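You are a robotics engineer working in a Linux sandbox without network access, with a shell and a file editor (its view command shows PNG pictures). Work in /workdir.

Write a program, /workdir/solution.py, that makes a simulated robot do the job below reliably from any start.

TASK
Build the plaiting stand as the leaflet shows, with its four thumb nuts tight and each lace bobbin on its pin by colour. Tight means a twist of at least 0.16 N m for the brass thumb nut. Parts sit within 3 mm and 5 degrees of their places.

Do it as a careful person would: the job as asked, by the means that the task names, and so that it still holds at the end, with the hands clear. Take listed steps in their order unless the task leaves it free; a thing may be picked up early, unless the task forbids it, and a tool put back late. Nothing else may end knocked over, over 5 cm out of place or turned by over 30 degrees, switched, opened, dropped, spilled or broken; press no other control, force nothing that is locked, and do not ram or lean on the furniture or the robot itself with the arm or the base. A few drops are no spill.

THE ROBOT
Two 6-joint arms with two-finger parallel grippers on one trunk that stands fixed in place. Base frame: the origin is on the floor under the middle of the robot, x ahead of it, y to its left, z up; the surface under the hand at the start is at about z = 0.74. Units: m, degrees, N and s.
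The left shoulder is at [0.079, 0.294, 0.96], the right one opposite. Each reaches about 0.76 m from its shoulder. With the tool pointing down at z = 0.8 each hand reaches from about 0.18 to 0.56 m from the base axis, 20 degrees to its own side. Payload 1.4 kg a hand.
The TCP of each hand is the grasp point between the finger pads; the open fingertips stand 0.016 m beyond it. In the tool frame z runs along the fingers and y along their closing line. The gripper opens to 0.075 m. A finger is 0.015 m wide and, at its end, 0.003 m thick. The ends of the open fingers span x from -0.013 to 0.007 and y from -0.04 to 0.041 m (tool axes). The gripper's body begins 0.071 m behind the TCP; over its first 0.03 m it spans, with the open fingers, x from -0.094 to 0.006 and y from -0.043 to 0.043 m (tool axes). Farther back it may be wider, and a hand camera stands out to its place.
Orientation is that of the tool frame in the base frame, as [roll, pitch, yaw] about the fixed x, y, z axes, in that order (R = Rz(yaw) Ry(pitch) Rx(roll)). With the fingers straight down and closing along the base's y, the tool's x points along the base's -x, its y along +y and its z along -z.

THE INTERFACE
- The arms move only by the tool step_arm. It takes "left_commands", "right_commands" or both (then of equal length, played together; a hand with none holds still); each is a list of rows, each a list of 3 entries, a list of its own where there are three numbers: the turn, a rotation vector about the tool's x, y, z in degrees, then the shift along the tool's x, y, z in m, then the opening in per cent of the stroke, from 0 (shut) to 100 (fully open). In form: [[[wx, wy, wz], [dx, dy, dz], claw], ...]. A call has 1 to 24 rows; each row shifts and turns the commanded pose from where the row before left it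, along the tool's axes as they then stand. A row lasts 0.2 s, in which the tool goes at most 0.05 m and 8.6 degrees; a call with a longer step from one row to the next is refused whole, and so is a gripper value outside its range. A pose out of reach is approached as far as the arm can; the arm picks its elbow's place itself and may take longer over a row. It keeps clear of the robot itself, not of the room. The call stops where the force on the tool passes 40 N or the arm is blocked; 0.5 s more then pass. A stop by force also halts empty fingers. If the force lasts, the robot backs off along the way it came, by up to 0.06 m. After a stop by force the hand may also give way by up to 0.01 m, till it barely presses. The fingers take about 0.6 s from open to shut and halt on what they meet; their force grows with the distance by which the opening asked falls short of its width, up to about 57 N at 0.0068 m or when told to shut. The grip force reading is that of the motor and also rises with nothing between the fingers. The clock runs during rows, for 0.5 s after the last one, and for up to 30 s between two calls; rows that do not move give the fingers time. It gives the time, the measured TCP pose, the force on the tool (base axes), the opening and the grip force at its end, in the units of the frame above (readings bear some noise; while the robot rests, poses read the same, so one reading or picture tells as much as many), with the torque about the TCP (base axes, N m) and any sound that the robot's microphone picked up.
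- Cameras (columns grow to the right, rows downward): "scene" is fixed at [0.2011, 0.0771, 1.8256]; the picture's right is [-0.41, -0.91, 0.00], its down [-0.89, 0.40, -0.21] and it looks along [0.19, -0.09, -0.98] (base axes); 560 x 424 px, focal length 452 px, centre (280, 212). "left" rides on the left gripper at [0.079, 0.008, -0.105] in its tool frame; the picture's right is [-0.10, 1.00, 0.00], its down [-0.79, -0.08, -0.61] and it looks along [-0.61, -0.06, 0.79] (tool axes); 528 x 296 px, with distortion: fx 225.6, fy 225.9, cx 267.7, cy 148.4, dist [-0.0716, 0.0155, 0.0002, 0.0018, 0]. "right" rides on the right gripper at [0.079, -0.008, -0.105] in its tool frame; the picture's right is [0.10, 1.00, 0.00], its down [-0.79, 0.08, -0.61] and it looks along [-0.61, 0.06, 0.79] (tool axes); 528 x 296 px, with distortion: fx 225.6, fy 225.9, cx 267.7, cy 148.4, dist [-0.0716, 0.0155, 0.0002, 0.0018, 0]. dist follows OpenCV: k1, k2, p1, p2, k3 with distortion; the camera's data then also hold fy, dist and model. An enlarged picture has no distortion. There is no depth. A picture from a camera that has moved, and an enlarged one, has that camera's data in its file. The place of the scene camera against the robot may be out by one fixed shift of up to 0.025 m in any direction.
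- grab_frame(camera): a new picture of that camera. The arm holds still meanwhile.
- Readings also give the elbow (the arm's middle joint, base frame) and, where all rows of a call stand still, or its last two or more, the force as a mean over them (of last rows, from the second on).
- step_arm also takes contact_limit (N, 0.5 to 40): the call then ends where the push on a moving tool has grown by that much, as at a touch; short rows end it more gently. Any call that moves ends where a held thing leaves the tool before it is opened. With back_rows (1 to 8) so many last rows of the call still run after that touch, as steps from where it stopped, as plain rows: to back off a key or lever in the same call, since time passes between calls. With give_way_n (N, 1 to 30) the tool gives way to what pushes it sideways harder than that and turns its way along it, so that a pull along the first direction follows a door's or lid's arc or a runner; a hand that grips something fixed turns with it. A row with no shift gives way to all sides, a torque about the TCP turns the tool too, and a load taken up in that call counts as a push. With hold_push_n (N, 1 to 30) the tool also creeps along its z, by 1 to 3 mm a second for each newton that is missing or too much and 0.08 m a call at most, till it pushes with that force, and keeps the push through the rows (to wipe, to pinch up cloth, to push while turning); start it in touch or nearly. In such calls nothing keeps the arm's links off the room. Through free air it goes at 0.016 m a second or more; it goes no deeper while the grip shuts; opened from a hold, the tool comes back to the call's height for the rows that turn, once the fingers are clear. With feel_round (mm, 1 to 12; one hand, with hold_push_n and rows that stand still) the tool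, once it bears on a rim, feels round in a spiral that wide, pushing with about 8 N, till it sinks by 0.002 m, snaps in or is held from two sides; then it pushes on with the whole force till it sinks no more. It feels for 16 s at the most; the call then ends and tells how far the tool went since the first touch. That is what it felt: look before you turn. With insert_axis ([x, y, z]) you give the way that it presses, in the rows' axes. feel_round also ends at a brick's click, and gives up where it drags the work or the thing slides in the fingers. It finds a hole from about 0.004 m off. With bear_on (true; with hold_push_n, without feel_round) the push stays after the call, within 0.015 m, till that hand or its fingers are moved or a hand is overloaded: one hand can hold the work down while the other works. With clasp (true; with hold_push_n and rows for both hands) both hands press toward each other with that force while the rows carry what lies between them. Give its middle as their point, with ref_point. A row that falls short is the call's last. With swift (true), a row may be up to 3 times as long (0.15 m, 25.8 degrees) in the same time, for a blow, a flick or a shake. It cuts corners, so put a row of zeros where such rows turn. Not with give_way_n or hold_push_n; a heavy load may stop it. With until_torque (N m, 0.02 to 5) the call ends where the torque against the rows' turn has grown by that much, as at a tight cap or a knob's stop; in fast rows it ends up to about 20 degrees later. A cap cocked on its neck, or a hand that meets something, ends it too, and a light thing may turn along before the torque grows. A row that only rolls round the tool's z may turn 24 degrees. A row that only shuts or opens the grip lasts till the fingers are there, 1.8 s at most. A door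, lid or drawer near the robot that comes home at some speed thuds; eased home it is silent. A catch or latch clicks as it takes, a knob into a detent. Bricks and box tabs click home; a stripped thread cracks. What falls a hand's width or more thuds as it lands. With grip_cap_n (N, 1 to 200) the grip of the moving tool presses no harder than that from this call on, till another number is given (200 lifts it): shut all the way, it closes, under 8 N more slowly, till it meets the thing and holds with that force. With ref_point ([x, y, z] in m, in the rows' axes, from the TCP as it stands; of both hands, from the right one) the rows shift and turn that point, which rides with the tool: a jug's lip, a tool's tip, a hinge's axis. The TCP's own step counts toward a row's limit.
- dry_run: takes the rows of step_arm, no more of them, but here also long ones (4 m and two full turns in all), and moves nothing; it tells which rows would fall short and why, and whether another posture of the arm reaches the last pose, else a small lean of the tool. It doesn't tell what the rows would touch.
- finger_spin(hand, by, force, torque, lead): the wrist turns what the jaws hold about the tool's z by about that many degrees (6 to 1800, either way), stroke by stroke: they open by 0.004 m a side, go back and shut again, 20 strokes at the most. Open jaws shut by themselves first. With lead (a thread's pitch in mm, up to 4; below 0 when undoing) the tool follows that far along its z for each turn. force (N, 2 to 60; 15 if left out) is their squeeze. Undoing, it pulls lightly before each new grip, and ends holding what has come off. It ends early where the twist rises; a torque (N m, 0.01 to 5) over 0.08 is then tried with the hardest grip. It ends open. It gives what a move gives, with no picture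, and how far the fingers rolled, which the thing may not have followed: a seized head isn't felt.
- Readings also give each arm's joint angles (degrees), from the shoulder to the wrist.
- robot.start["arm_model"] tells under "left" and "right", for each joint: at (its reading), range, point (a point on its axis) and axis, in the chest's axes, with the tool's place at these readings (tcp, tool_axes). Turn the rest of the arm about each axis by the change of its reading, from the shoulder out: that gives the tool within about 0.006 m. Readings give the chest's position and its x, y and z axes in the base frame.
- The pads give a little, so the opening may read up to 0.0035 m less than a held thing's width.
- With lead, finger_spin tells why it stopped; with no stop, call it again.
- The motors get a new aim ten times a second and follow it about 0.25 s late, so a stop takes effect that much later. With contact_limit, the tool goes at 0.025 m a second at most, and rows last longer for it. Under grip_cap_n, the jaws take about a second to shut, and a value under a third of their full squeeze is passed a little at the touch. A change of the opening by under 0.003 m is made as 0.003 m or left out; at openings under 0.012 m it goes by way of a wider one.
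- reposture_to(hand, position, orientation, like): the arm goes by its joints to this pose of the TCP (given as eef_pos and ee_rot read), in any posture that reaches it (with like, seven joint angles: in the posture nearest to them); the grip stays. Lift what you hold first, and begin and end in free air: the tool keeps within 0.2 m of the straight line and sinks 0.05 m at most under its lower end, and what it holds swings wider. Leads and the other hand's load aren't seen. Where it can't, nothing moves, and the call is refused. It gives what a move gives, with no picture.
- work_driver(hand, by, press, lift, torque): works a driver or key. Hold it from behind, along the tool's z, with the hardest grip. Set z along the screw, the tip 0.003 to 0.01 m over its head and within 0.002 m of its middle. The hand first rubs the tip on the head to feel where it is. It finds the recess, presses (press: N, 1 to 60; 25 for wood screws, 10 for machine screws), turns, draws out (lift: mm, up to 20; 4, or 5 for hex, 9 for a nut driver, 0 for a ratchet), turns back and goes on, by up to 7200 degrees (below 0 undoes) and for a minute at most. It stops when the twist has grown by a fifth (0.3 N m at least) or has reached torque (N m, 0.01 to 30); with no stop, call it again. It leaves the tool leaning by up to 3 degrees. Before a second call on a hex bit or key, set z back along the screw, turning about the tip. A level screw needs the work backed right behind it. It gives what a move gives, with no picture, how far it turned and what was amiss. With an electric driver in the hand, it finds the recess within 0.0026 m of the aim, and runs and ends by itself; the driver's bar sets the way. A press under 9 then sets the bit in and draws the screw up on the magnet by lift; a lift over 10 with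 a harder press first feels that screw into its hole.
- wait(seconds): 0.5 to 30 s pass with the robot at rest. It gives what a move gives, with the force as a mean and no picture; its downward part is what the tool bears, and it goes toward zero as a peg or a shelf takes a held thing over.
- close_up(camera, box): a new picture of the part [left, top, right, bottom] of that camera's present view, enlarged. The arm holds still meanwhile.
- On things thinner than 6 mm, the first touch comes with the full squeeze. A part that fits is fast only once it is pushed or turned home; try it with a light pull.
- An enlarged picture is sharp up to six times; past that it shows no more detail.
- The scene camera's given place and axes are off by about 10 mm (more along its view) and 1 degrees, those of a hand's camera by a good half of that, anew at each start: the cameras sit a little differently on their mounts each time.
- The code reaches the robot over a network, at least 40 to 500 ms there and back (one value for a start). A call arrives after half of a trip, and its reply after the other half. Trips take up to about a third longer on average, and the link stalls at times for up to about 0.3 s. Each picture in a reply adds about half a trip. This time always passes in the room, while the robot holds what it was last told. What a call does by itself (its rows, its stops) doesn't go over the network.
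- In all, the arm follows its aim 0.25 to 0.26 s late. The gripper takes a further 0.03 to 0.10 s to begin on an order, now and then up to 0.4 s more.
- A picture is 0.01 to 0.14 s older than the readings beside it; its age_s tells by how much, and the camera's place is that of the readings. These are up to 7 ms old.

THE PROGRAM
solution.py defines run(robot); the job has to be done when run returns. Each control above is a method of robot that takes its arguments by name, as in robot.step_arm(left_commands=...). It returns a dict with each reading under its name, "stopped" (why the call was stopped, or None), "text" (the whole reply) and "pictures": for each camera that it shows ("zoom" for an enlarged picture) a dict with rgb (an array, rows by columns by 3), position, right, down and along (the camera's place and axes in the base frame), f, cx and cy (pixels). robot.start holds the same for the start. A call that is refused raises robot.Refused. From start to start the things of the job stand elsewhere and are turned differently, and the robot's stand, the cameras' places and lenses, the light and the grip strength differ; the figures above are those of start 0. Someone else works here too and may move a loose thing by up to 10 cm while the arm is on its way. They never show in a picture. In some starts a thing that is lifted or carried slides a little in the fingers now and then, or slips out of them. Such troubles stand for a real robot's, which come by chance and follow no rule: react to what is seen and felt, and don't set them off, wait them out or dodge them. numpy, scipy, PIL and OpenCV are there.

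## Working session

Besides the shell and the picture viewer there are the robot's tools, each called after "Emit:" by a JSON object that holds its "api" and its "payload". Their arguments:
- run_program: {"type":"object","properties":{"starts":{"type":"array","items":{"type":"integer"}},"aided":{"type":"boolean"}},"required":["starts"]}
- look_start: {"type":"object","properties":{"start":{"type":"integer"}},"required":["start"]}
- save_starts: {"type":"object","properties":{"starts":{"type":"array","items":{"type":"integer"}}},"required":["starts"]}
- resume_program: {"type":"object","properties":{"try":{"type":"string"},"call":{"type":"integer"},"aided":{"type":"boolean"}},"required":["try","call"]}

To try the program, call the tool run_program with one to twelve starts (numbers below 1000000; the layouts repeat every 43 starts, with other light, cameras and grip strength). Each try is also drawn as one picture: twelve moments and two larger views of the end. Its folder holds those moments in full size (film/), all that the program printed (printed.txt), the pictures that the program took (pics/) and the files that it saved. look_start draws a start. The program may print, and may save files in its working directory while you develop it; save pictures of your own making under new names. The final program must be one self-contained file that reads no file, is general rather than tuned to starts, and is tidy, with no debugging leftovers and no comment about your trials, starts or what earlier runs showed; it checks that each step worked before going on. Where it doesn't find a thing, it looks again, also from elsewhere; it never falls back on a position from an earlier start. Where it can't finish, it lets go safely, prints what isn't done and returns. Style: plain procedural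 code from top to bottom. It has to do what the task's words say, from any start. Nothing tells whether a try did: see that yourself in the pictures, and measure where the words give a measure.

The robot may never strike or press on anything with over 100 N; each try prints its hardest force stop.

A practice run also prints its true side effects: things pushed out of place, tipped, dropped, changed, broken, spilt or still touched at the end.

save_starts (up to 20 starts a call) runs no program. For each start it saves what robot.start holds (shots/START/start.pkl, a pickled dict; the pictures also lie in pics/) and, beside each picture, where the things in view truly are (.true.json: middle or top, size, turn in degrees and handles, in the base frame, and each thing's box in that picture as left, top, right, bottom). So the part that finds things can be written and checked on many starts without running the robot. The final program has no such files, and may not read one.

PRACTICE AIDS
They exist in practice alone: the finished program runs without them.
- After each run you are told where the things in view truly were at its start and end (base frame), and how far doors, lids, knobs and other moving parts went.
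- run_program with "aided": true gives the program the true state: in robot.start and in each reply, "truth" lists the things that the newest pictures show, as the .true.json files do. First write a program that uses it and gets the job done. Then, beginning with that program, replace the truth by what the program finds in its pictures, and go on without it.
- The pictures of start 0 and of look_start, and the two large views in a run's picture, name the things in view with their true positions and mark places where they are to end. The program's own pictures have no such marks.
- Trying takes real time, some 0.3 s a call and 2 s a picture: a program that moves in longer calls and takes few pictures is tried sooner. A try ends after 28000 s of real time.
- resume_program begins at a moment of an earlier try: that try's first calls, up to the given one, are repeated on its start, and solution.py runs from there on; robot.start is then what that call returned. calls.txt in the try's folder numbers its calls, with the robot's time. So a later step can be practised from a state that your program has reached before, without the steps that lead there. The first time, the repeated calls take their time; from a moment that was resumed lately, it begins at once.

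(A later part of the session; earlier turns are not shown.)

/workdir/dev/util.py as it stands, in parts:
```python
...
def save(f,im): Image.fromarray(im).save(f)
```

Emit:
{"api": "run_program", "payload": {"starts": [44,48,3,11,19,7,8,10,12,15,16,17]}}

```text
start 44: the program ran to its end; ended at 2804 s after 1266 calls; force stops 0; side effects: none; picture: runs/041_start44/film.png
truly, at the start (base frame, m): plaiting stand foot middle [0.503, 0.115, 0.784], turned -90.0 degrees; brass counterweight middle [0.373, -0.049, 0.76], turned -76.0 degrees; brass counterweight middle [0.307, 0.005, 0.76], turned -170.0 degrees; stand leg middle [0.589, -0.029, 0.823], turned -90.0 degrees; stand leg middle [0.589, -0.081, 0.823], turned -90.0 degrees; stand leg middle [0.589, -0.133, 0.823], turned -90.0 degrees; stand leg middle [0.589, -0.185, 0.823], turned -90.0 degrees; round stand top middle [0.527, 0.346, 0.784], turned -90.0 degrees; white lace guide middle [0.312, 0.176, 0.764], turned -102.0 degrees; red lace bobbin middle [0.447, -0.077, 0.771], turned -125.0 degrees; red lace bobbin middle [0.504, -0.134, 0.771], turned -90.0 degrees; black lace bobbin middle [0.486, 0.001, 0.771], turned -144.0 degrees; black lace bobbin middle [0.434, -0.191, 0.771], turned -90.0 degrees; teal lace bobbin middle [0.521, -0.281, 0.757], turned -168.0 degrees; teal lace bobbin middle [0.434, -0.02, 0.771], turned -90.0 degrees; orange lace bobbin middle [0.434, -0.134, 0.771], turned -90.0 degrees
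truly, at the end (base frame, m): plaiting stand foot middle [0.503, 0.115, 0.784], turned -90.0 degrees; brass counterweight middle [0.503, 0.115, 0.791], turned -61.0 degrees; brass counterweight middle [0.503, 0.115, 0.803], turned -156.0 degrees; stand leg middle [0.537, 0.149, 0.839], turned -91.0 degrees; stand leg middle [0.469, 0.149, 0.839], turned -91.0 degrees; stand leg middle [0.469, 0.081, 0.84], turned -91.0 degrees; stand leg middle [0.537, 0.081, 0.839], turned -90.0 degrees; round stand top middle [0.503, 0.116, 0.901], turned -90.0 degrees; white lace guide middle [0.312, 0.176, 0.764], turned -102.0 degrees; red lace bobbin middle [0.447, -0.077, 0.771], turned -125.0 degrees; red lace bobbin middle [0.504, -0.134, 0.771], turned -90.0 degrees; black lace bobbin middle [0.486, 0.001, 0.771], turned -144.0 degrees; black lace bobbin middle [0.434, -0.191, 0.771], turned -90.0 degrees; teal lace bobbin middle [0.521, -0.281, 0.757], turned -168.0 degrees; teal lace bobbin middle [0.434, -0.02, 0.771], turned -90.0 degrees; orange lace bobbin middle [0.434, -0.134, 0.771], turned -90.0 degrees
Trying again: the nut is not on its seat
Trying again: a nut is not to be found
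Trying again: a nut is not to be found
Trying again: a nut is not to be found
Stopped: a nut could not be fitted
Not done: nut, guide, teal bobbin, orange bobbin, orange bobbin, red bobbin, red bobbin, black bobbin, black bobbin, teal bobbin

start 48: the program ran to its end; ended at 1994 s after 837 calls; force stops 0; side effects: none; picture: runs/041_start48/film.png
truly, at the start (base frame, m): plaiting stand foot middle [0.454, 0.165, 0.784], turned -90.0 degrees; brass counterweight middle [0.271, 0.111, 0.76], turned -145.0 degrees; brass counterweight middle [0.337, 0.111, 0.76], turned -4.0 degrees; stand leg middle [0.539, 0.02, 0.823], turned -90.0 degrees; stand leg middle [0.539, -0.032, 0.823], turned -90.0 degrees; stand leg middle [0.539, -0.084, 0.823], turned -90.0 degrees; stand leg middle [0.539, -0.136, 0.823], turned -90.0 degrees; round stand top middle [0.479, 0.395, 0.784], turned -90.0 degrees; white lace guide middle [0.273, 0.255, 0.764], turned -178.0 degrees; red lace bobbin middle [0.384, -0.027, 0.771], turned -90.0 degrees; red lace bobbin middle [0.497, -0.046, 0.771], turned 103.0 degrees; black lace bobbin middle [0.454, 0.03, 0.771], turned -90.0 degrees; black lace bobbin middle [0.374, -0.126, 0.771], turned 153.0 degrees; teal lace bobbin middle [0.446, -0.174, 0.771], turned -19.0 degrees; teal lace bobbin middle [0.384, 0.03, 0.771], turned -90.0 degrees; orange lace bobbin middle [0.384, -0.084, 0.771], turned -90.0 degrees
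truly, at the end (base frame, m): plaiting stand foot middle [0.454, 0.165, 0.784], turned -91.0 degrees; brass counterweight middle [0.454, 0.164, 0.803], turned -70.0 degrees; brass counterweight middle [0.454, 0.164, 0.791], turned 11.0 degrees; stand leg middle [0.488, 0.13, 0.839], turned -91.0 degrees; stand leg middle [0.489, 0.198, 0.839], turned -93.0 degrees; stand leg middle [0.421, 0.199, 0.839], turned -94.0 degrees; stand leg middle [0.42, 0.131, 0.839], turned -3.0 degrees; round stand top middle [0.454, 0.166, 0.901], turned -91.0 degrees; white lace guide middle [0.454, 0.165, 0.897], turned -118.0 degrees; red lace bobbin middle [0.387, 0.139, 0.916], turned -76.0 degrees; red lace bobbin middle [0.388, 0.195, 0.916], turned 131.0 degrees; black lace bobbin middle [0.426, 0.099, 0.916], turned -104.0 degrees; black lace bobbin middle [0.481, 0.099, 0.916], turned 169.0 degrees; teal lace bobbin middle [0.521, 0.192, 0.916], turned 25.0 degrees; teal lace bobbin middle [0.52, 0.137, 0.916], turned -60.0 degrees; orange lace bobbin middle [0.482, 0.232, 0.916], turned -47.0 degrees
The stand is built.

start 3: the program ran to its end; ended at 2066 s after 640 calls; force stops 0; side effects: none; picture: runs/041_start3/film.png
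truly, at the start (base frame, m): plaiting stand foot middle [0.382, 0.074, 0.784], turned 77.0 degrees; brass counterweight middle [0.21, 0.154, 0.76], turned 85.0 degrees; brass counterweight middle [0.195, -0.097, 0.76], turned -154.0 degrees; stand leg middle [0.48, -0.089, 0.823], turned -89.0 degrees; stand leg middle [0.48, -0.141, 0.823], turned -89.0 degrees; stand leg middle [0.481, -0.193, 0.823], turned -89.0 degrees; stand leg middle [0.482, -0.245, 0.823], turned -89.0 degrees; round stand top middle [0.414, 0.285, 0.784], turned -89.0 degrees; white lace guide middle [0.198, 0.085, 0.764], turned -90.0 degrees; red lace bobbin middle [0.32, -0.154, 0.771], turned 152.0 degrees; red lace bobbin middle [0.42, -0.202, 0.771], turned 148.0 degrees; black lace bobbin middle [0.403, -0.071, 0.771], turned -40.0 degrees; black lace bobbin middle [0.354, -0.274, 0.771], turned 3.0 degrees; teal lace bobbin middle [0.416, -0.349, 0.752], turned -1.0 degrees; teal lace bobbin middle [0.322, -0.054, 0.771], turned 11.0 degrees; orange lace bobbin middle [0.342, -0.197, 0.771], turned 4.0 degrees
truly, at the end (base frame, m): plaiting stand foot middle [0.389, 0.06, 0.784], turned 74.0 degrees; brass counterweight middle [0.389, 0.061, 0.791], turned 54.0 degrees; brass counterweight middle [0.389, 0.061, 0.803], turned 130.0 degrees; stand leg middle [0.431, 0.086, 0.84], turned -106.0 degrees; stand leg middle [0.366, 0.104, 0.84], turned -16.0 degrees; stand leg middle [0.347, 0.039, 0.842], turned -16.0 degrees; stand leg middle [0.413, 0.02, 0.842], turned -16.0 degrees; round stand top middle [0.39, 0.064, 0.902], turned -107.0 degrees; white lace guide middle [0.198, 0.083, 0.764], turned -90.0 degrees; red lace bobbin middle [0.32, -0.156, 0.771], turned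 151.0 degrees; red lace bobbin middle [0.359, -0.166, 0.771], turned 148.0 degrees; black lace bobbin middle [0.403, -0.073, 0.771], turned -40.0 degrees; black lace bobbin middle [0.353, -0.276, 0.771], turned 3.0 degrees; teal lace bobbin middle [0.416, -0.349, 0.752], turned -1.0 degrees; teal lace bobbin middle [0.322, -0.056, 0.771], turned 11.0 degrees; orange lace bobbin middle [0.342, -0.199, 0.771], turned 4.0 degrees
Trying again: the way to the guide is blocked
Trying again: the left hand did not get through
Trying again: the left hand did not get through
Trying again: the left hand did not get through
Trying again: the left hand did not get through
Trying again: the left hand did not get through
Trying again: the left hand did not get through
Trying again: the left hand did not get through
Trying again: the left hand did not get through
Trying again: the left hand did not get through
Trying again: the left hand did not get through
Trying again: the left hand did not get through
Trying again: the left hand did not get through
Trying again: the left hand did not get through
Trying again: the left hand did not get through
Trying again: the left hand did not get through
Stopped: a guide could not be fitted
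Not done: guide, teal bobbin, orange bobbin, orange bobbin, red bobbin, red bobbin, black bobbin, black bobbin, teal bobbin

start 11: the program ran to its end; ended at 1974 s after 837 calls; force stops 0; side effects: none; picture: runs/041_start11/film.png
truly, at the start (base frame, m): plaiting stand foot middle [0.395, -0.035, 0.784], turned -90.0 degrees; brass counterweight middle [0.26, -0.221, 0.76], turned 99.0 degrees; brass counterweight middle [0.221, 0.115, 0.76], turned 137.0 degrees; stand leg middle [0.48, -0.18, 0.823], turned -90.0 degrees; stand leg middle [0.48, -0.232, 0.823], turned -90.0 degrees; stand leg middle [0.48, -0.284, 0.823], turned -90.0 degrees; stand leg middle [0.48, -0.336, 0.823], turned -90.0 degrees; round stand top middle [0.42, 0.195, 0.784], turned -90.0 degrees; white lace guide middle [0.215, -0.092, 0.764], turned -93.0 degrees; red lace bobbin middle [0.325, -0.227, 0.771], turned -90.0 degrees; red lace bobbin middle [0.395, -0.284, 0.771], turned -90.0 degrees; black lace bobbin middle [0.395, -0.17, 0.771], turned -90.0 degrees; black lace bobbin middle [0.361, -0.361, 0.771], turned 146.0 degrees; teal lace bobbin middle [0.434, -0.431, 0.752], turned 7.0 degrees; teal lace bobbin middle [0.341, -0.174, 0.771], turned -159.0 degrees; orange lace bobbin middle [0.325, -0.284, 0.771], turned -90.0 degrees
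truly, at the end (base frame, m): plaiting stand foot middle [0.395, -0.035, 0.784], turned -90.0 degrees; brass counterweight middle [0.396, -0.035, 0.791], turned 99.0 degrees; brass counterweight middle [0.395, -0.035, 0.803], turned 61.0 degrees; stand leg middle [0.361, -0.069, 0.839], turned -90.0 degrees; stand leg middle [0.361, -0.001, 0.839], turned -92.0 degrees; stand leg middle [0.429, -0.002, 0.839], turned -92.0 degrees; stand leg middle [0.429, -0.07, 0.839], turned -92.0 degrees; round stand top middle [0.395, -0.035, 0.901], turned -90.0 degrees; white lace guide middle [0.395, -0.035, 0.897], turned 58.0 degrees; red lace bobbin middle [0.329, -0.007, 0.916], turned -61.0 degrees; red lace bobbin middle [0.328, -0.062, 0.916], turned -45.0 degrees; black lace bobbin middle [0.368, -0.101, 0.916], turned -121.0 degrees; black lace bobbin middle [0.423, -0.101, 0.916], turned -169.0 degrees; teal lace bobbin middle [0.461, -0.062, 0.916], turned -169.0 degrees; teal lace bobbin middle [0.461, -0.007, 0.916], turned -159.0 degrees; orange lace bobbin middle [0.368, 0.032, 0.916], turned -136.0 degrees
The stand is built.

start 19: the program ran to its end; ended at 1989 s after 901 calls; force stops 0; side effects: none; picture: runs/041_start19/film.png
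truly, at the start (base frame, m): plaiting stand foot middle [0.431, 0.058, 0.784], turned -90.0 degrees; brass counterweight middle [0.252, 0.095, 0.76], turned -84.0 degrees; brass counterweight middle [0.253, 0.219, 0.76], turned -175.0 degrees; stand leg middle [0.516, -0.087, 0.823], turned -90.0 degrees; stand leg middle [0.516, -0.139, 0.823], turned -90.0 degrees; stand leg middle [0.515, -0.191, 0.823], turned -90.0 degrees; stand leg middle [0.515, -0.243, 0.823], turned -90.0 degrees; round stand top middle [0.456, 0.288, 0.784], turned -90.0 degrees; white lace guide middle [0.324, 0.431, 0.76], turned 78.0 degrees; red lace bobbin middle [0.361, -0.134, 0.771], turned -90.0 degrees; red lace bobbin middle [0.463, -0.194, 0.771], turned 140.0 degrees; black lace bobbin middle [0.431, -0.077, 0.771], turned -90.0 degrees; black lace bobbin middle [0.4, -0.276, 0.771], turned -62.0 degrees; teal lace bobbin middle [0.472, -0.35, 0.752], turned -1.0 degrees; teal lace bobbin middle [0.361, -0.077, 0.771], turned -90.0 degrees; orange lace bobbin middle [0.36, -0.191, 0.771], turned -90.0 degrees
truly, at the end (base frame, m): plaiting stand foot middle [0.431, 0.058, 0.784], turned -90.0 degrees; brass counterweight middle [0.431, 0.058, 0.791], turned -40.0 degrees; brass counterweight middle [0.431, 0.058, 0.803], turned -145.0 degrees; stand leg middle [0.397, 0.092, 0.839], turned -93.0 degrees; stand leg middle [0.397, 0.024, 0.839], turned -3.0 degrees; stand leg middle [0.465, 0.092, 0.839], turned -93.0 degrees; stand leg middle [0.465, 0.024, 0.839], turned -93.0 degrees; round stand top middle [0.432, 0.058, 0.901], turned -91.0 degrees; white lace guide middle [0.432, 0.058, 0.897], turned 32.0 degrees; red lace bobbin middle [0.364, 0.032, 0.916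], turned -75.0 degrees; red lace bobbin middle [0.365, 0.087, 0.916], turned -175.0 degrees; black lace bobbin middle [0.403, -0.008, 0.916], turned -136.0 degrees; black lace bobbin middle [0.458, -0.009, 0.916], turned -31.0 degrees; teal lace bobbin middle [0.499, 0.084, 0.916], turned 78.0 degrees; teal lace bobbin middle [0.498, 0.03, 0.916], turned -75.0 degrees; orange lace bobbin middle [0.405, 0.125, 0.916], turned -63.0 degrees
Trying again: the leg does not go onto its seat
The stand is built.

start 7: the program ran to its end; ended at 2329 s after 973 calls; force stops 0; side effects: none; picture: runs/041_start7/film.png
truly, at the start (base frame, m): plaiting stand foot middle [0.545, 0.015, 0.784], turned -90.0 degrees; brass counterweight middle [0.425, -0.012, 0.76], turned -118.0 degrees; brass counterweight middle [0.417, -0.102, 0.76], turned 0.0 degrees; stand leg middle [0.63, -0.13, 0.823], turned -90.0 degrees; stand leg middle [0.63, -0.182, 0.823], turned -90.0 degrees; stand leg middle [0.63, -0.234, 0.823], turned -90.0 degrees; stand leg middle [0.63, -0.286, 0.823], turned -90.0 degrees; round stand top middle [0.57, 0.245, 0.784], turned -90.0 degrees; white lace guide middle [0.4, 0.07, 0.764], turned -90.0 degrees; red lace bobbin middle [0.46, -0.194, 0.771], turned 1.0 degrees; red lace bobbin middle [0.578, -0.225, 0.771], turned 129.0 degrees; black lace bobbin middle [0.545, -0.12, 0.771], turned -90.0 degrees; black lace bobbin middle [0.458, -0.328, 0.771], turned -173.0 degrees; teal lace bobbin middle [0.564, -0.28, 0.771], turned 56.0 degrees; teal lace bobbin middle [0.475, -0.12, 0.771], turned -90.0 degrees; orange lace bobbin middle [0.475, -0.234, 0.771], turned -90.0 degrees
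truly, at the end (base frame, m): plaiting stand foot middle [0.545, 0.015, 0.784], turned -90.0 degrees; brass counterweight middle [0.545, 0.015, 0.803], turned -119.0 degrees; brass counterweight middle [0.545, 0.015, 0.791], turned 16.0 degrees; stand leg middle [0.511, 0.049, 0.839], turned -91.0 degrees; stand leg middle [0.511, -0.019, 0.839], turned -93.0 degrees; stand leg middle [0.579, 0.049, 0.839], turned -93.0 degrees; stand leg middle [0.579, -0.019, 0.839], turned -91.0 degrees; round stand top middle [0.545, 0.015, 0.901], turned -180.0 degrees; white lace guide middle [0.545, 0.015, 0.897], turned -75.0 degrees; red lace bobbin middle [0.478, -0.012, 0.916], turned 16.0 degrees; red lace bobbin middle [0.478, 0.043, 0.916], turned 158.0 degrees; black lace bobbin middle [0.518, -0.051, 0.916], turned -150.0 degrees; black lace bobbin middle [0.572, -0.051, 0.916], turned -143.0 degrees; teal lace bobbin middle [0.611, -0.012, 0.916], turned 85.0 degrees; teal lace bobbin middle [0.611, 0.043, 0.916], turned -60.0 degrees; orange lace bobbin middle [0.518, 0.082, 0.916], turned -60.0 degrees
Trying again: the top does not go onto its seat
Trying again: the left hand did not get through
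The stand is built.

start 8: the program ran to its end; ended at 2516 s after 1239 calls; force stops 0; side effects: none; picture: runs/041_start8/film.png
truly, at the start (base frame, m): plaiting stand foot middle [0.495, 0.115, 0.784], turned -90.0 degrees; brass counterweight middle [0.288, -0.009, 0.76], turned -143.0 degrees; brass counterweight middle [0.366, -0.011, 0.76], turned 171.0 degrees; stand leg middle [0.58, -0.03, 0.823], turned -90.0 degrees; stand leg middle [0.58, -0.082, 0.823], turned -90.0 degrees; stand leg middle [0.58, -0.134, 0.823], turned -90.0 degrees; stand leg middle [0.58, -0.186, 0.823], turned -90.0 degrees; round stand top middle [0.52, 0.345, 0.784], turned -90.0 degrees; white lace guide middle [0.299, 0.188, 0.764], turned 86.0 degrees; red lace bobbin middle [0.45, -0.079, 0.771], turned 110.0 degrees; red lace bobbin middle [0.495, -0.134, 0.771], turned -90.0 degrees; black lace bobbin middle [0.495, -0.02, 0.771], turned -90.0 degrees; black lace bobbin middle [0.438, -0.271, 0.757], turned 82.0 degrees; teal lace bobbin middle [0.538, -0.16, 0.771], turned 20.0 degrees; teal lace bobbin middle [0.436, -0.017, 0.771], turned -15.0 degrees; orange lace bobbin middle [0.425, -0.134, 0.771], turned -90.0 degrees
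truly, at the end (base frame, m): plaiting stand foot middle [0.495, 0.115, 0.784], turned -90.0 degrees; brass counterweight middle [0.495, 0.115, 0.791], turned -112.0 degrees; brass counterweight middle [0.495, 0.115, 0.803], turned -174.0 degrees; stand leg middle [0.529, 0.149, 0.839], turned -91.0 degrees; stand leg middle [0.461, 0.149, 0.839], turned -90.0 degrees; stand leg middle [0.462, 0.081, 0.839], turned -90.0 degrees; stand leg middle [0.53, 0.081, 0.839], turned -1.0 degrees; round stand top middle [0.495, 0.115, 0.901], turned -90.0 degrees; white lace guide middle [0.299, 0.188, 0.764], turned 86.0 degrees; red lace bobbin middle [0.45, -0.079, 0.771], turned 110.0 degrees; red lace bobbin middle [0.495, -0.134, 0.771], turned -90.0 degrees; black lace bobbin middle [0.495, -0.02, 0.771], turned -90.0 degrees; black lace bobbin middle [0.438, -0.271, 0.757], turned 82.0 degrees; teal lace bobbin middle [0.538, -0.16, 0.771], turned 20.0 degrees; teal lace bobbin middle [0.436, -0.017, 0.771], turned -15.0 degrees; orange lace bobbin middle [0.425, -0.134, 0.771], turned -90.0 degrees
Trying again: the nut does not go onto its seat
Trying again: no way is open to take a nut
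Trying again: the nut does not go onto its seat
Trying again: the nut has left the fingers
Trying again: the nut is not on its seat
Trying again: no way is open to take a nut
Trying again: the nut does not go onto its seat
Stopped: a nut could not be fitted
Not done: nut, nut, guide, teal bobbin, orange bobbin, orange bobbin, red bobbin, red bobbin, black bobbin, black bobbin, teal bobbin

start 10: the program ran to its end; ended at 1874 s after 813 calls; force stops 0; side effects: none; picture: runs/041_start10/film.png
truly, at the start (base frame, m): plaiting stand foot middle [0.395, 0.115, 0.784], turned -90.0 degrees; brass counterweight middle [0.215, -0.074, 0.76], turned 160.0 degrees; brass counterweight middle [0.197, 0.044, 0.76], turned 51.0 degrees; stand leg middle [0.48, -0.03, 0.823], turned -90.0 degrees; stand leg middle [0.48, -0.082, 0.823], turned -90.0 degrees; stand leg middle [0.48, -0.134, 0.823], turned -90.0 degrees; stand leg middle [0.48, -0.186, 0.823], turned -90.0 degrees; round stand top middle [0.42, 0.345, 0.784], turned -90.0 degrees; white lace guide middle [0.198, 0.454, 0.764], turned 174.0 degrees; red lace bobbin middle [0.325, -0.077, 0.771], turned -90.0 degrees; red lace bobbin middle [0.395, -0.134, 0.771], turned -90.0 degrees; black lace bobbin middle [0.395, -0.02, 0.771], turned -90.0 degrees; black lace bobbin middle [0.325, -0.191, 0.771], turned -90.0 degrees; teal lace bobbin middle [0.359, -0.286, 0.757], turned 60.0 degrees; teal lace bobbin middle [0.325, -0.02, 0.771], turned -90.0 degrees; orange lace bobbin middle [0.325, -0.134, 0.771], turned -90.0 degrees
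truly, at the end (base frame, m): plaiting stand foot middle [0.395, 0.115, 0.784], turned -90.0 degrees; brass counterweight middle [0.395, 0.114, 0.791], turned -173.0 degrees; brass counterweight middle [0.395, 0.115, 0.803], turned 142.0 degrees; stand leg middle [0.429, 0.149, 0.839], turned -92.0 degrees; stand leg middle [0.361, 0.149, 0.839], turned -91.0 degrees; stand leg middle [0.361, 0.081, 0.839], turned -2.0 degrees; stand leg middle [0.428, 0.081, 0.839], turned -91.0 degrees; round stand top middle [0.395, 0.116, 0.901], turned -90.0 degrees; white lace guide middle [0.394, 0.115, 0.897], turned -155.0 degrees; red lace bobbin middle [0.328, 0.088, 0.916], turned -76.0 degrees; red lace bobbin middle [0.328, 0.142, 0.916], turned -60.0 degrees; black lace bobbin middle [0.368, 0.049, 0.916], turned 0.0 degrees; black lace bobbin middle [0.423, 0.049, 0.916], turned -60.0 degrees; teal lace bobbin middle [0.461, 0.144, 0.916], turned 105.0 degrees; teal lace bobbin middle [0.461, 0.089, 0.916], turned -76.0 degrees; orange lace bobbin middle [0.367, 0.182, 0.916], turned -46.0 degrees
The stand is built.

start 12: the program ran to its end; ended at 2158 s after 908 calls; force stops 0; side effects: none; picture: runs/041_start12/film.png
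truly, at the start (base frame, m): plaiting stand foot middle [0.503, 0.058, 0.784], turned -7.0 degrees; brass counterweight middle [0.286, -0.031, 0.76], turned -109.0 degrees; brass counterweight middle [0.37, 0.051, 0.76], turned -123.0 degrees; stand leg middle [0.58, -0.13, 0.823], turned -90.0 degrees; stand leg middle [0.58, -0.182, 0.823], turned -90.0 degrees; stand leg middle [0.58, -0.234, 0.823], turned -90.0 degrees; stand leg middle [0.58, -0.286, 0.823], turned -90.0 degrees; round stand top middle [0.52, 0.245, 0.784], turned -90.0 degrees; white lace guide middle [0.331, 0.356, 0.764], turned 46.0 degrees; red lace bobbin middle [0.425, -0.177, 0.771], turned -90.0 degrees; red lace bobbin middle [0.495, -0.234, 0.771], turned -90.0 degrees; black lace bobbin middle [0.467, -0.126, 0.771], turned -1.0 degrees; black lace bobbin middle [0.425, -0.291, 0.771], turned -90.0 degrees; teal lace bobbin middle [0.476, -0.364, 0.757], turned 114.0 degrees; teal lace bobbin middle [0.447, -0.068, 0.771], turned 16.0 degrees; orange lace bobbin middle [0.425, -0.234, 0.771], turned -90.0 degrees
truly, at the end (base frame, m): plaiting stand foot middle [0.503, 0.058, 0.784], turned -7.0 degrees; brass counterweight middle [0.502, 0.058, 0.803], turned -87.0 degrees; brass counterweight middle [0.502, 0.058, 0.791], turned -116.0 degrees; stand leg middle [0.473, 0.096, 0.839], turned -100.0 degrees; stand leg middle [0.465, 0.028, 0.839], turned -100.0 degrees; stand leg middle [0.541, 0.088, 0.839], turned -99.0 degrees; stand leg middle [0.532, 0.02, 0.839], turned -99.0 degrees; round stand top middle [0.503, 0.059, 0.901], turned 173.0 degrees; white lace guide middle [0.503, 0.059, 0.897], turned 9.0 degrees; red lace bobbin middle [0.523, -0.011, 0.916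], turned -83.0 degrees; red lace bobbin middle [0.468, -0.004, 0.916], turned -52.0 degrees; black lace bobbin middle [0.566, 0.024, 0.916], turned 19.0 degrees; black lace bobbin middle [0.572, 0.078, 0.916], turned -53.0 degrees; teal lace bobbin middle [0.484, 0.128, 0.916], turned 164.0 degrees; teal lace bobbin middle [0.538, 0.122, 0.916], turned 25.0 degrees; orange lace bobbin middle [0.44, 0.094, 0.916], turned -68.0 degrees
Trying again: the top does not go onto its seat
The stand is built.

start 15: the program ran to its end; ended at 2149 s after 896 calls; force stops 0; side effects: none; picture: runs/041_start15/film.png
truly, at the start (base frame, m): plaiting stand foot middle [0.447, 0.083, 0.784], turned -171.0 degrees; brass counterweight middle [0.371, -0.116, 0.76], turned -73.0 degrees; brass counterweight middle [0.378, -0.048, 0.76], turned -48.0 degrees; stand leg middle [0.58, -0.08, 0.823], turned -90.0 degrees; stand leg middle [0.58, -0.132, 0.823], turned -90.0 degrees; stand leg middle [0.58, -0.184, 0.823], turned -90.0 degrees; stand leg middle [0.58, -0.236, 0.823], turned -90.0 degrees; round stand top middle [0.52, 0.295, 0.784], turned -90.0 degrees; white lace guide middle [0.306, 0.116, 0.764], turned 43.0 degrees; red lace bobbin middle [0.425, -0.127, 0.771], turned -90.0 degrees; red lace bobbin middle [0.516, -0.218, 0.771], turned 115.0 degrees; black lace bobbin middle [0.494, -0.043, 0.771], turned -176.0 degrees; black lace bobbin middle [0.446, -0.246, 0.771], turned 163.0 degrees; teal lace bobbin middle [0.464, -0.309, 0.757], turned 176.0 degrees; teal lace bobbin middle [0.442, -0.064, 0.771], turned 129.0 degrees; orange lace bobbin middle [0.425, -0.184, 0.771], turned -90.0 degrees
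truly, at the end (base frame, m): plaiting stand foot middle [0.447, 0.083, 0.784], turned -172.0 degrees; brass counterweight middle [0.447, 0.083, 0.803], turned -49.0 degrees; brass counterweight middle [0.447, 0.083, 0.791], turned -26.0 degrees; stand leg middle [0.408, 0.111, 0.839], turned -84.0 degrees; stand leg middle [0.418, 0.044, 0.839], turned 6.0 degrees; stand leg middle [0.476, 0.121, 0.839], turned -83.0 degrees; stand leg middle [0.485, 0.054, 0.839], turned -82.0 degrees; round stand top middle [0.447, 0.084, 0.901], turned -82.0 degrees; white lace guide middle [0.446, 0.084, 0.897], turned -173.0 degrees; red lace bobbin middle [0.464, 0.153, 0.916], turned -66.0 degrees; red lace bobbin middle [0.41, 0.146, 0.916], turned 167.0 degrees; black lace bobbin middle [0.377, 0.101, 0.916], turned 131.0 degrees; black lace bobbin middle [0.385, 0.047, 0.916], turned -156.0 degrees; teal lace bobbin middle [0.429, 0.014, 0.916], turned -145.0 degrees; teal lace bobbin middle [0.484, 0.022, 0.916], turned 108.0 degrees; orange lace bobbin middle [0.517, 0.066, 0.916], turned -65.0 degrees
The stand is built.

start 16: the program ran to its end; ended at 2245 s after 930 calls; force stops 0; side effects: none; picture: runs/041_start16/film.png
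truly, at the start (base frame, m): plaiting stand foot middle [0.522, 0.016, 0.784], turned -90.0 degrees; brass counterweight middle [0.349, 0.093, 0.76], turned -110.0 degrees; brass counterweight middle [0.347, -0.114, 0.76], turned -111.0 degrees; stand leg middle [0.607, -0.129, 0.823], turned -90.0 degrees; stand leg middle [0.607, -0.181, 0.823], turned -90.0 degrees; stand leg middle [0.607, -0.233, 0.823], turned -90.0 degrees; stand leg middle [0.607, -0.285, 0.823], turned -90.0 degrees; round stand top middle [0.546, 0.246, 0.784], turned -90.0 degrees; white lace guide middle [0.358, 0.266, 0.764], turned 1.0 degrees; red lace bobbin middle [0.475, -0.182, 0.771], turned 113.0 degrees; red lace bobbin middle [0.522, -0.233, 0.771], turned -90.0 degrees; black lace bobbin middle [0.503, -0.093, 0.771], turned 26.0 degrees; black lace bobbin middle [0.485, -0.339, 0.771], turned -177.0 degrees; teal lace bobbin middle [0.537, -0.333, 0.771], turned -135.0 degrees; teal lace bobbin middle [0.434, -0.094, 0.771], turned -49.0 degrees; orange lace bobbin middle [0.477, -0.274, 0.771], turned 45.0 degrees
truly, at the end (base frame, m): plaiting stand foot middle [0.522, 0.016, 0.784], turned -90.0 degrees; brass counterweight middle [0.522, 0.016, 0.791], turned -109.0 degrees; brass counterweight middle [0.522, 0.016, 0.803], turned -112.0 degrees; stand leg middle [0.488, 0.05, 0.839], turned -92.0 degrees; stand leg middle [0.488, -0.018, 0.839], turned -93.0 degrees; stand leg middle [0.556, 0.05, 0.839], turned -91.0 degrees; stand leg middle [0.556, -0.018, 0.839], turned -91.0 degrees; round stand top middle [0.521, 0.016, 0.901], turned -91.0 degrees; white lace guide middle [0.522, 0.016, 0.897], turned -15.0 degrees; red lace bobbin middle [0.456,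 0.045, 0.916], turned 142.0 degrees; red lace bobbin middle [0.455, -0.01, 0.916], turned -63.0 degrees; black lace bobbin middle [0.493, -0.05, 0.916], turned 10.0 degrees; black lace bobbin middle [0.548, -0.05, 0.916], turned -149.0 degrees; teal lace bobbin middle [0.589, 0.043, 0.916], turned -97.0 degrees; teal lace bobbin middle [0.588, -0.012, 0.916], turned -46.0 degrees; orange lace bobbin middle [0.495, 0.083, 0.916], turned 88.0 degrees
The stand is built.

start 17: the program ran to its end; ended at 1940 s after 843 calls; force stops 0; side effects: none; picture: runs/041_start17/film.png
truly, at the start (base frame, m): plaiting stand foot middle [0.445, 0.065, 0.784], turned -90.0 degrees; brass counterweight middle [0.259, -0.048, 0.76], turned 125.0 degrees; brass counterweight middle [0.322, -0.097, 0.76], turned -17.0 degrees; stand leg middle [0.53, -0.08, 0.823], turned -90.0 degrees; stand leg middle [0.53, -0.132, 0.823], turned -90.0 degrees; stand leg middle [0.53, -0.184, 0.823], turned -90.0 degrees; stand leg middle [0.53, -0.236, 0.823], turned -90.0 degrees; round stand top middle [0.47, 0.295, 0.784], turned -90.0 degrees; white lace guide middle [0.3, 0.12, 0.764], turned -90.0 degrees; red lace bobbin middle [0.375, -0.127, 0.771], turned -90.0 degrees; red lace bobbin middle [0.445, -0.184, 0.771], turned -90.0 degrees; black lace bobbin middle [0.454, -0.054, 0.771], turned 41.0 degrees; black lace bobbin middle [0.395, -0.335, 0.757], turned 179.0 degrees; teal lace bobbin middle [0.449, -0.288, 0.771], turned 92.0 degrees; teal lace bobbin middle [0.375, -0.07, 0.771], turned -90.0 degrees; orange lace bobbin middle [0.351, -0.173, 0.771], turned 96.0 degrees
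truly, at the end (base frame, m): plaiting stand foot middle [0.445, 0.065, 0.784], turned -90.0 degrees; brass counterweight middle [0.445, 0.064, 0.803], turned 155.0 degrees; brass counterweight middle [0.445, 0.065, 0.791], turned 13.0 degrees; stand leg middle [0.411, 0.099, 0.839], turned -92.0 degrees; stand leg middle [0.411, 0.031, 0.839], turned -2.0 degrees; stand leg middle [0.479, 0.099, 0.839], turned -91.0 degrees; stand leg middle [0.478, 0.031, 0.839], turned -91.0 degrees; round stand top middle [0.445, 0.065, 0.901], turned -91.0 degrees; white lace guide middle [0.445, 0.065, 0.897], turned -4.0 degrees; red lace bobbin middle [0.378, 0.038, 0.916], turned -61.0 degrees; red lace bobbin middle [0.378, 0.093, 0.916], turned -47.0 degrees; black lace bobbin middle [0.417, -0.001, 0.916], turned 9.0 degrees; black lace bobbin middle [0.471, -0.002, 0.916], turned -137.0 degrees; teal lace bobbin middle [0.512, 0.092, 0.916], turned 136.0 degrees; teal lace bobbin middle [0.51, 0.037, 0.916], turned -76.0 degrees; orange lace bobbin middle [0.473, 0.131, 0.916], turned 126.0 degrees
The stand is built.
```

```bash
cd /workdir/dev; for s in 44 8; do echo "--- $s"; python3 brief.py 041_start$s "set_top" | sed -E 's/STOP: (LEFT|RIGHT) STOPPED IN ROW [0-9]+ \((LEFT|RIGHT) HAND\): THE/STOP/g; s/(\. ){5,}/... /' | cut -c1-1300; done
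```

```text
--- 44
nut[left 25] i0.83(-0.3,1.0,0.1) g0.1 c19.0 |H286 a(1.9,0.5,-3.8) STAND0.44/0.56(-0.2,0.5,-0.3,-0.0,-0.0,-0.0) a(1.1,-0.7,-4.6) P0.8(0.1,0.3,-0.2) =placed_nut@297/570s
 strokes left 30 35 -85 ... STOP TORQUE GREW BY  . 0.21 0.24 0.22 0.25 0.36 P0.68(0.0,-0.5,0.5) =set_nut@358/795s
 nut[left 20] i0.79(0.5,0.2,0.0) g0.4 c18.4 HOLD0.59(0.5,-0.0,1.3,0.0,-1.9,-0.0) |H373 a(1.6,-0.4,-4.1) P0.24(0.0,0.0,0.3) P0.27(-0.0,0.0,-0.2) P0.29(0.0,-0.0,0.8) P0.25(0.0,-0.0,0.0) TROUBLE THE NUT IS NOT ON ITS SEAT =trouble@387/853s
 nut[left 20] i0.81(-0.1,0.4,0.1) g0.3 c19.7 |H580 a(1.2,1.0,-2.1) a(1.6,-0.5,-2.0) STAND0.48/0.64(0.0,0.1,-0.0,0.0,0.0,-0.0) a(1.4,-0.0,-1.8) a(1.3,-1.1,-2.0) STAND0.47/0.64(-0.1,0.1,-0.0,-0.0,-0.0,-0.0) a(0.1,-0.3,-1.4) a(-1.0,0.7,-1.5) a(-0.3,-0.1,-3.8) P0.67(-0.0,-0.1,0.6) =placed_nut@606/1319s
 strokes left 25 42 -78 ... STOP TORQUE GREW BY  . 0.1 0.13 0.18 0.28 0.32 P0.6(0.1,-0.4,-0.1) =set_nut@662/1535s
 nut[left 35] i0.79(-1.1,1.1,0.1) g-0.2 c19.3 |H674 a(1.1,-1.2,-5.2) P0.78(-0.2,-0.4,0.5) =placed_nut@682/1576s
 strokes left 15 32 -88 ... STOP TORQUE GREW BY . 0.09 0.16 0.13 0.1 0.11 0.07 0.12 STOP TORQUE GREW BY  . 0.19 0.23 0.28 0.28 0.27 0.39 P0.7(0.0,-0.4,-0.4) =set_nut@749/1808s
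 TROUBLE A NUT IS NOT TO BE FOUND =trouble@921/2112s
 TROUBLE A NUT IS NOT TO BE FOUND =trouble@1091/2433s
 TROUBLE A NUT IS NOT TO BE FOUND =trouble@1265/2801s

--- 8
nut[left 25] i0.84(0.8,-1.1,-0.1) g1.0 c19.7 |H437 a(-0.5,0.7,-3.3) P0.79(0.0,-0.0,0.5) =placed_nut@445/787s
 strokes left 35 38 -82 ... STOP TORQUE GREW BY  . 0.17 0.22 0.27 0.28 0.31 P0.76(0.0,-0.1,0.4) =set_nut@507/1007s
 nut[left 20] i0.82(0.6,-0.6,-0.1) g-0.4 c19.8 |H522 a(-0.8,0.8,-2.6) P0.78(0.0,-0.1,0.7) =placed_nut@530/1047s
 strokes left 25 42 -78 ... STOP TORQUE GREW BY . STOP TORQUE GREW BY  . 0.07 0.17 0.19 0.22 0.2 0.27 0.31 P0.68(0.2,-0.5,0.1) =set_nut@591/1253s
 nut[left 15] i0.79(2.7,2.4,-0.2) g0.7 c18.8 |H605 a(-0.1,0.4,-8.2) a(0.2,-0.1,-8.7) TROUBLE THE NUT DOES NOT GO ONTO ITS SEAT =trouble@613/1301s
 TROUBLE NO WAY IS OPEN TO TAKE A NUT =trouble@620/1325s
 nut[left 15] i0.81(3.2,1.6,-0.1) g-0.6 c18.5 |H637 a(1.5,-0.3,-0.1) a(-0.1,-0.0,-8.3) a(2.2,0.6,0.1) a(-0.2,0.2,-8.8) a(2.3,-0.5,-0.6) a(-0.2,0.4,-8.9) a(1.3,1.1,-7.0) a(3.6,1.9,-0.5) a(0.8,0.4,-8.9) a(-1.1,-0.5,-9.2) TROUBLE THE NUT DOES NOT GO ONTO ITS SEAT =trouble@669/1411s
 nut[left 90] i0.73(4.0,-0.7,0.1) g-0.3 c11.0 nut[right 70] i0.66(-0.3,-3.1,-3.3) g-0.2 c18.4 STOP HELD THING L TROUBLE THE NUT HAS LEFT THE FINGERS =trouble@702/1523s
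 nut[left 20] i0.83(0.4,-1.8,-0.0) g-0.7 c18.4 |H727 a(0.7,0.4,-3.6) P0.72(0.0,0.3,-4.7) P0.66(-0.4,-0.1,-4.4) P0.68(-0.2,-0.5,-5.2) P0.74(0.0,0.3,-4.6) TROUBLE THE NUT IS NOT ON ITS SEAT =trouble@741/1592s
 TROUBLE NO WAY IS OPEN TO TAKE A NUT =trouble@935/1988s
 nut[left 15] i0.81(3.4,1.8,-0.1) g-0.4 c18.4 |H1164 a(-0.1,0.3,3.2) HOLD0.82(-1.9,0.0,-1.3,0.0,0.0,-0.0) a(0.4,0.8,1.3) a(-0.3,0.4,1.6) a(0.2,2.4,1.8) a(-0.3,2.4,1.9) a(-0.4,0.9,2.0) a(-1.4,2.6,1.9) a(-0.8,1.9,2.1) a(1.0,-0.6,2.2) a(-0.5,0.9,2.2) |H1200 a(0.3,-0.1,2.1) a(-1.8,1.4,2.1) a(-0.3,0.9,2.3) a(-1.3,-0.0,2.3) a(-1.9,1.8,2.2) a(0.8,-0.3,2.5) a(-2.9,1.3,2.2) a(-1.8,-0.0,2.5) a(-0.5,0.5,2.5) a(-2.4,1.2,2.7) TROUBLE THE NUT DOES NOT GO ONTO ITS SEAT =trouble@1232/2493s
```

```bash
cd /workdir/runs/041_start44; n=$(grep -n "set_nut: call 358" log.txt | cut -d: -f1); sed -n "$n,$((n+52))p" log.txt | cut -c1-170; cat > /tmp/mont.py <<'E'
import sys,glob
from PIL import Image, ImageDraw
run=sys.argv[1]; ims=[]
for n in sys.argv[2:]:
    f=glob.glob(f'/workdir/runs/{run}/dbg/{int(n):03d}_*.jpg')[0]; im=Image.open(f)
    for k in range(im.width//528):
        c=im.crop((528*k,0,528*k+528,296)); ImageDraw.Draw(c).text((4,4),f.split('/')[-1],fill=(255,255,0)); ims.append(c)
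cols=2 if len(ims)<7 else 3
w=Image.new('RGB',(528*cols,296*((len(ims)+cols-1)//cols)))
for i,im in enumerate(ims): w.paste(im,(528*(i%cols),296*(i//cols)))
w.save('/tmp/v.png')
E
```

```text
== checkpoint set_nut: call 358 t=795.5 wall=12:59:25 cpu=104
plan nut left tilt 35 cost 9.6 yaws -15 -15 lean 0 0 width 0.021
plan nut left tilt 20 cost 4.8 yaws 0 -15 lean 0 0 width 0.021
plan nut left tilt 20 cost 4.3 yaws 15 -15 lean 0 0 width 0.021
inspect nut 0.79 [ 0.5  0.2  0.  -0.   0.  -0. ]
   [118_inspect_nut t=804.5]
      settle [ 1.4  0.6  1.  -0.   0.1 -0.2]
      settle [ 1.4  0.1  1.   0.1 -0.2 -0.3]
   at grip [ 0.8  0.8  0.4  0.  -0.1 -0.1]
   closed 0.0184 57.6 [ 0.5 -4.5 -0.2 -1.2 -0.1 -0. ]
   stand 3.0 0.67 0.65 [ 1.19 -0.31  1.23  0.02  0.01 -0.11]
   [119_stand t=827.1]
   hold 0.59 0.67 [ 0.48 -0.02  1.3   0.01 -1.93 -0.01]
   [120_hold t=827.1]
== checkpoint hover_nut: call 373 t=829.9 wall=13:00:41 cpu=111
   attempt 0 [ 1.6 -0.4 -4.1] offset [0. 0. 0.] drift [ 0.2 -0.2 -6.6  0.2  1.1 -0.3] [3.5, -0.8, 2.8] 833.3
   stand 1.0 0.55 0.64 [ 0.23  0.23 -0.04 -0.    0.   -0.06]
   [121_stand t=833.3]
   hold 0.62 0.66 [ 0.05  0.02 -0.1   0.01 -0.13 -0.  ]
   [122_hold t=833.3]
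      seen [ 1.3 -0.6 -4. ]
      thread 1.1 0.9
   stand 2.0 0.59 0.7 [ 0.43 -0.98 -0.59  0.01  0.01 -0.1 ]
   [123_stand t=839.9]
   in place? nut 0.24 0.99 [ 0.   0.   0.3 -0.  -0.  -0. ]
   [124_placed t=839.9]
   stand 3.0 0.64 0.68 [ 0.17  0.29 -0.01 -0.03 -0.   -0.06]
   [125_stand t=842.4]
   in place? nut 0.27 0.99 [-0.   0.  -0.2  0.   0.  -0. ]
   [126_placed t=842.4]
   stand 3.0 0.57 0.61 [-1.41  0.83  0.18  0.04 -0.08 -0.13]
   [127_stand t=846.2]
   in place? nut 0.29 0.99 [ 0.  -0.   0.8  0.  -0.   0. ]
   [128_placed t=846.2]
   stand 3.0 0.57 0.93 [ 1.86  0.47 -0.18 -0.02  0.13  0.36]
   [129_stand t=851.6]
   in place? nut 0.25 0.99 [ 0. -0.  0.  0.  0. -0.]
   [130_placed t=851.6]
TROUBLE the nut is not on its seat
== checkpoint trouble: call 387 t=853.6 wall=13:01:26 cpu=114
   [131_search t=866.6]
   likely nut 0.26 [442. -89. 756.] 0
   seen nut 0.34 0.66 0.6 [440. -85. 760.] 0 [42. 15. 14.] 1 False True
   [132_seen_nut t=869.9]
   [133_search t=869.9]
   [134_search t=874.3]
   likely nut 0.3 [433.  90. 791.] 0
   likely nut 0.26 [433. 141. 791.] 0
   seen nut 0.34 1.0 0.36 [428.  92. 794.] 24 [217. 200. 179.] 1 False True
   [135_seen_nut t=883.2]
   seen nut 0.28 0.97 0.63 [430. 139. 791.] 0 [255. 256. 254.] 1 True True
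   [136_seen_nut t=883.2]
   [137_search t=883.2]
```

```bash
cd /workdir/runs/041_start8; n=$(grep -n "set_nut: call 591" log.txt | cut -d: -f1); sed -n "$n,$((n+62))p" log.txt | cut -c1-170
```

```text
== checkpoint set_nut: call 591 t=1253.9 wall=13:18:46 cpu=214
plan nut left tilt 15 cost 23.5 yaws -90 -31 lean 0 0 width 0.021
inspect nut 0.79 [ 2.7  2.4 -0.2  0.   0.   0. ]
   [232_inspect_nut t=1267.0]
   at grip [-0.2 -0.7  0.7  0.   0.1  0.3]
   closed 0.0188 50.4 [-0.6 -0.  -0.6  0.  -0.2 -0.3]
   stand 3.0 0.75 0.72 [ 0.49 -0.43  0.26  0.08  0.03  0.25]
   [233_stand t=1288.7]
   hold 0.84 0.71 [ 0.96  0.14  0.87  0.02  0.07 -0.  ]
   [234_hold t=1288.7]
== checkpoint hover_nut: call 605 t=1290.7 wall=13:19:50 cpu=222
   attempt 0 [-0.1  0.4 -8.2] offset [0. 0. 0.] drift [-0.4  0.3 -4.2  0.3  0.6 -0.1] [2.1, -1.6, 1.3] 1294.0
   stand 1.0 0.74 0.68 [0.39 0.06 0.16 0.01 0.01 0.02]
   [235_stand t=1294.0]
   hold 0.86 0.71 [-0.09  0.02  0.17  0.01  0.07 -0.  ]
   [236_hold t=1294.0]
      seen [-0.4  0.3 -8.5]
      thread 2.7 3.7
   attempt 1 [ 0.2 -0.1 -8.7] offset [ 1.2 -0.6  0. ] drift [-0.5  0.5 -4.2  0.3  0.6 -0.1] [3.0, 0.0, 0.9] 1298.0
   stand 1.0 0.74 0.67 [-0.1  -0.12 -0.07  0.    0.    0.04]
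   [237_stand t=1298.0]
   hold 0.85 0.72 [-0.07  0.01  0.13  0.01  0.04 -0.  ]
   [238_hold t=1298.0]
      seen [ 0.4 -0.  -8.7]
      thread 3.5 3.2
TROUBLE the nut does not go onto its seat
== checkpoint trouble: call 613 t=1301.9 wall=13:20:30 cpu=223
TROUBLE no way is open to take a nut
== checkpoint trouble: call 620 t=1325.2 wall=13:21:07 cpu=227
   likely nut 1.09 [254. 321. 756.] 0
   likely nut 0.61 [274. 257. 756.] 0
   likely nut 0.39 [195. 433. 756.] 0
   seen nut 0.83 1.0 1.0 [257. 321. 746.] 0 [231. 188.  93.] 2 True True
   [239_seen_nut t=1330.3]
   seen nut 0.72 1.0 1.0 [278. 255. 751.] 90 [163. 130.  64.] 1 True True
   [240_seen_nut t=1330.3]
   [241_search t=1330.3]
plan nut left tilt 15 cost 21.8 yaws -90 15 lean 0 0 width 0.021
inspect nut 0.81 [ 3.2  1.6 -0.1  0.   0.   0. ]
   [242_inspect_nut t=1341.8]
   at grip [-0.3  0.5 -0.6  0.1  0.3  0.2]
   closed 0.0185 50.0 [ 1.3  0.  -0.1  0.  -0.3 -0. ]
   stand 3.0 0.8 0.65 [-0.03  0.04  0.54  0.02 -0.03  0.03]
   [243_stand t=1366.1]
   hold 0.8 0.65 [ 0.56  0.13  0.7   0.02  0.06 -0.01]
   [244_hold t=1366.1]
== checkpoint hover_nut: call 637 t=1368.1 wall=13:22:13 cpu=236
   attempt 0 [ 1.5 -0.3 -0.1] offset [0. 0. 0.] drift [-0.3  0.3 -2.   0.1  0.4 -0.2] [2.7, -1.3, 3.8] 1371.3
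   stand 1.0 0.77 0.64 [-0.21 -0.17 -0.21  0.   -0.01  0.05]
   [245_stand t=1371.3]
   hold 0.84 0.65 [-0.1   0.05  0.25  0.    0.09 -0.  ]
   [246_hold t=1371.3]
      seen [ 1.9 -0.  -0.1]
      thread -1.3 4.1
   attempt 1 [-0.1 -0.  -8.3] offset [-0.3  0.   0. ] drift [ 0.2  0.3 -2.   0.1  0.4 -0.2] [2.2, -1.4, 0.7] 1375.4
   stand 1.0 0.77 0.61 [ 0.32 -0.12  0.09  0.01  0.01  0.02]
   [247_stand t=1375.4]
   hold 0.87 0.65 [-0.13  0.01  0.19  0.    0.05 -0.  ]
   [248_hold t=1375.4]
      seen [-0.3  0.2 -8.6]
      thread 2.9 3.5
   attempt 2 [2.2 0.6 0.1] offset [1.5 0.3 0. ] drift [ 0.3  0.3 -2.   0.1  0.4 -0.2] [1.9, -2.2, 4.8] 1379.4
   stand 1.0 0.79 0.65 [-0.01  0.41  0.01 -0.    0.   -0.01]
```

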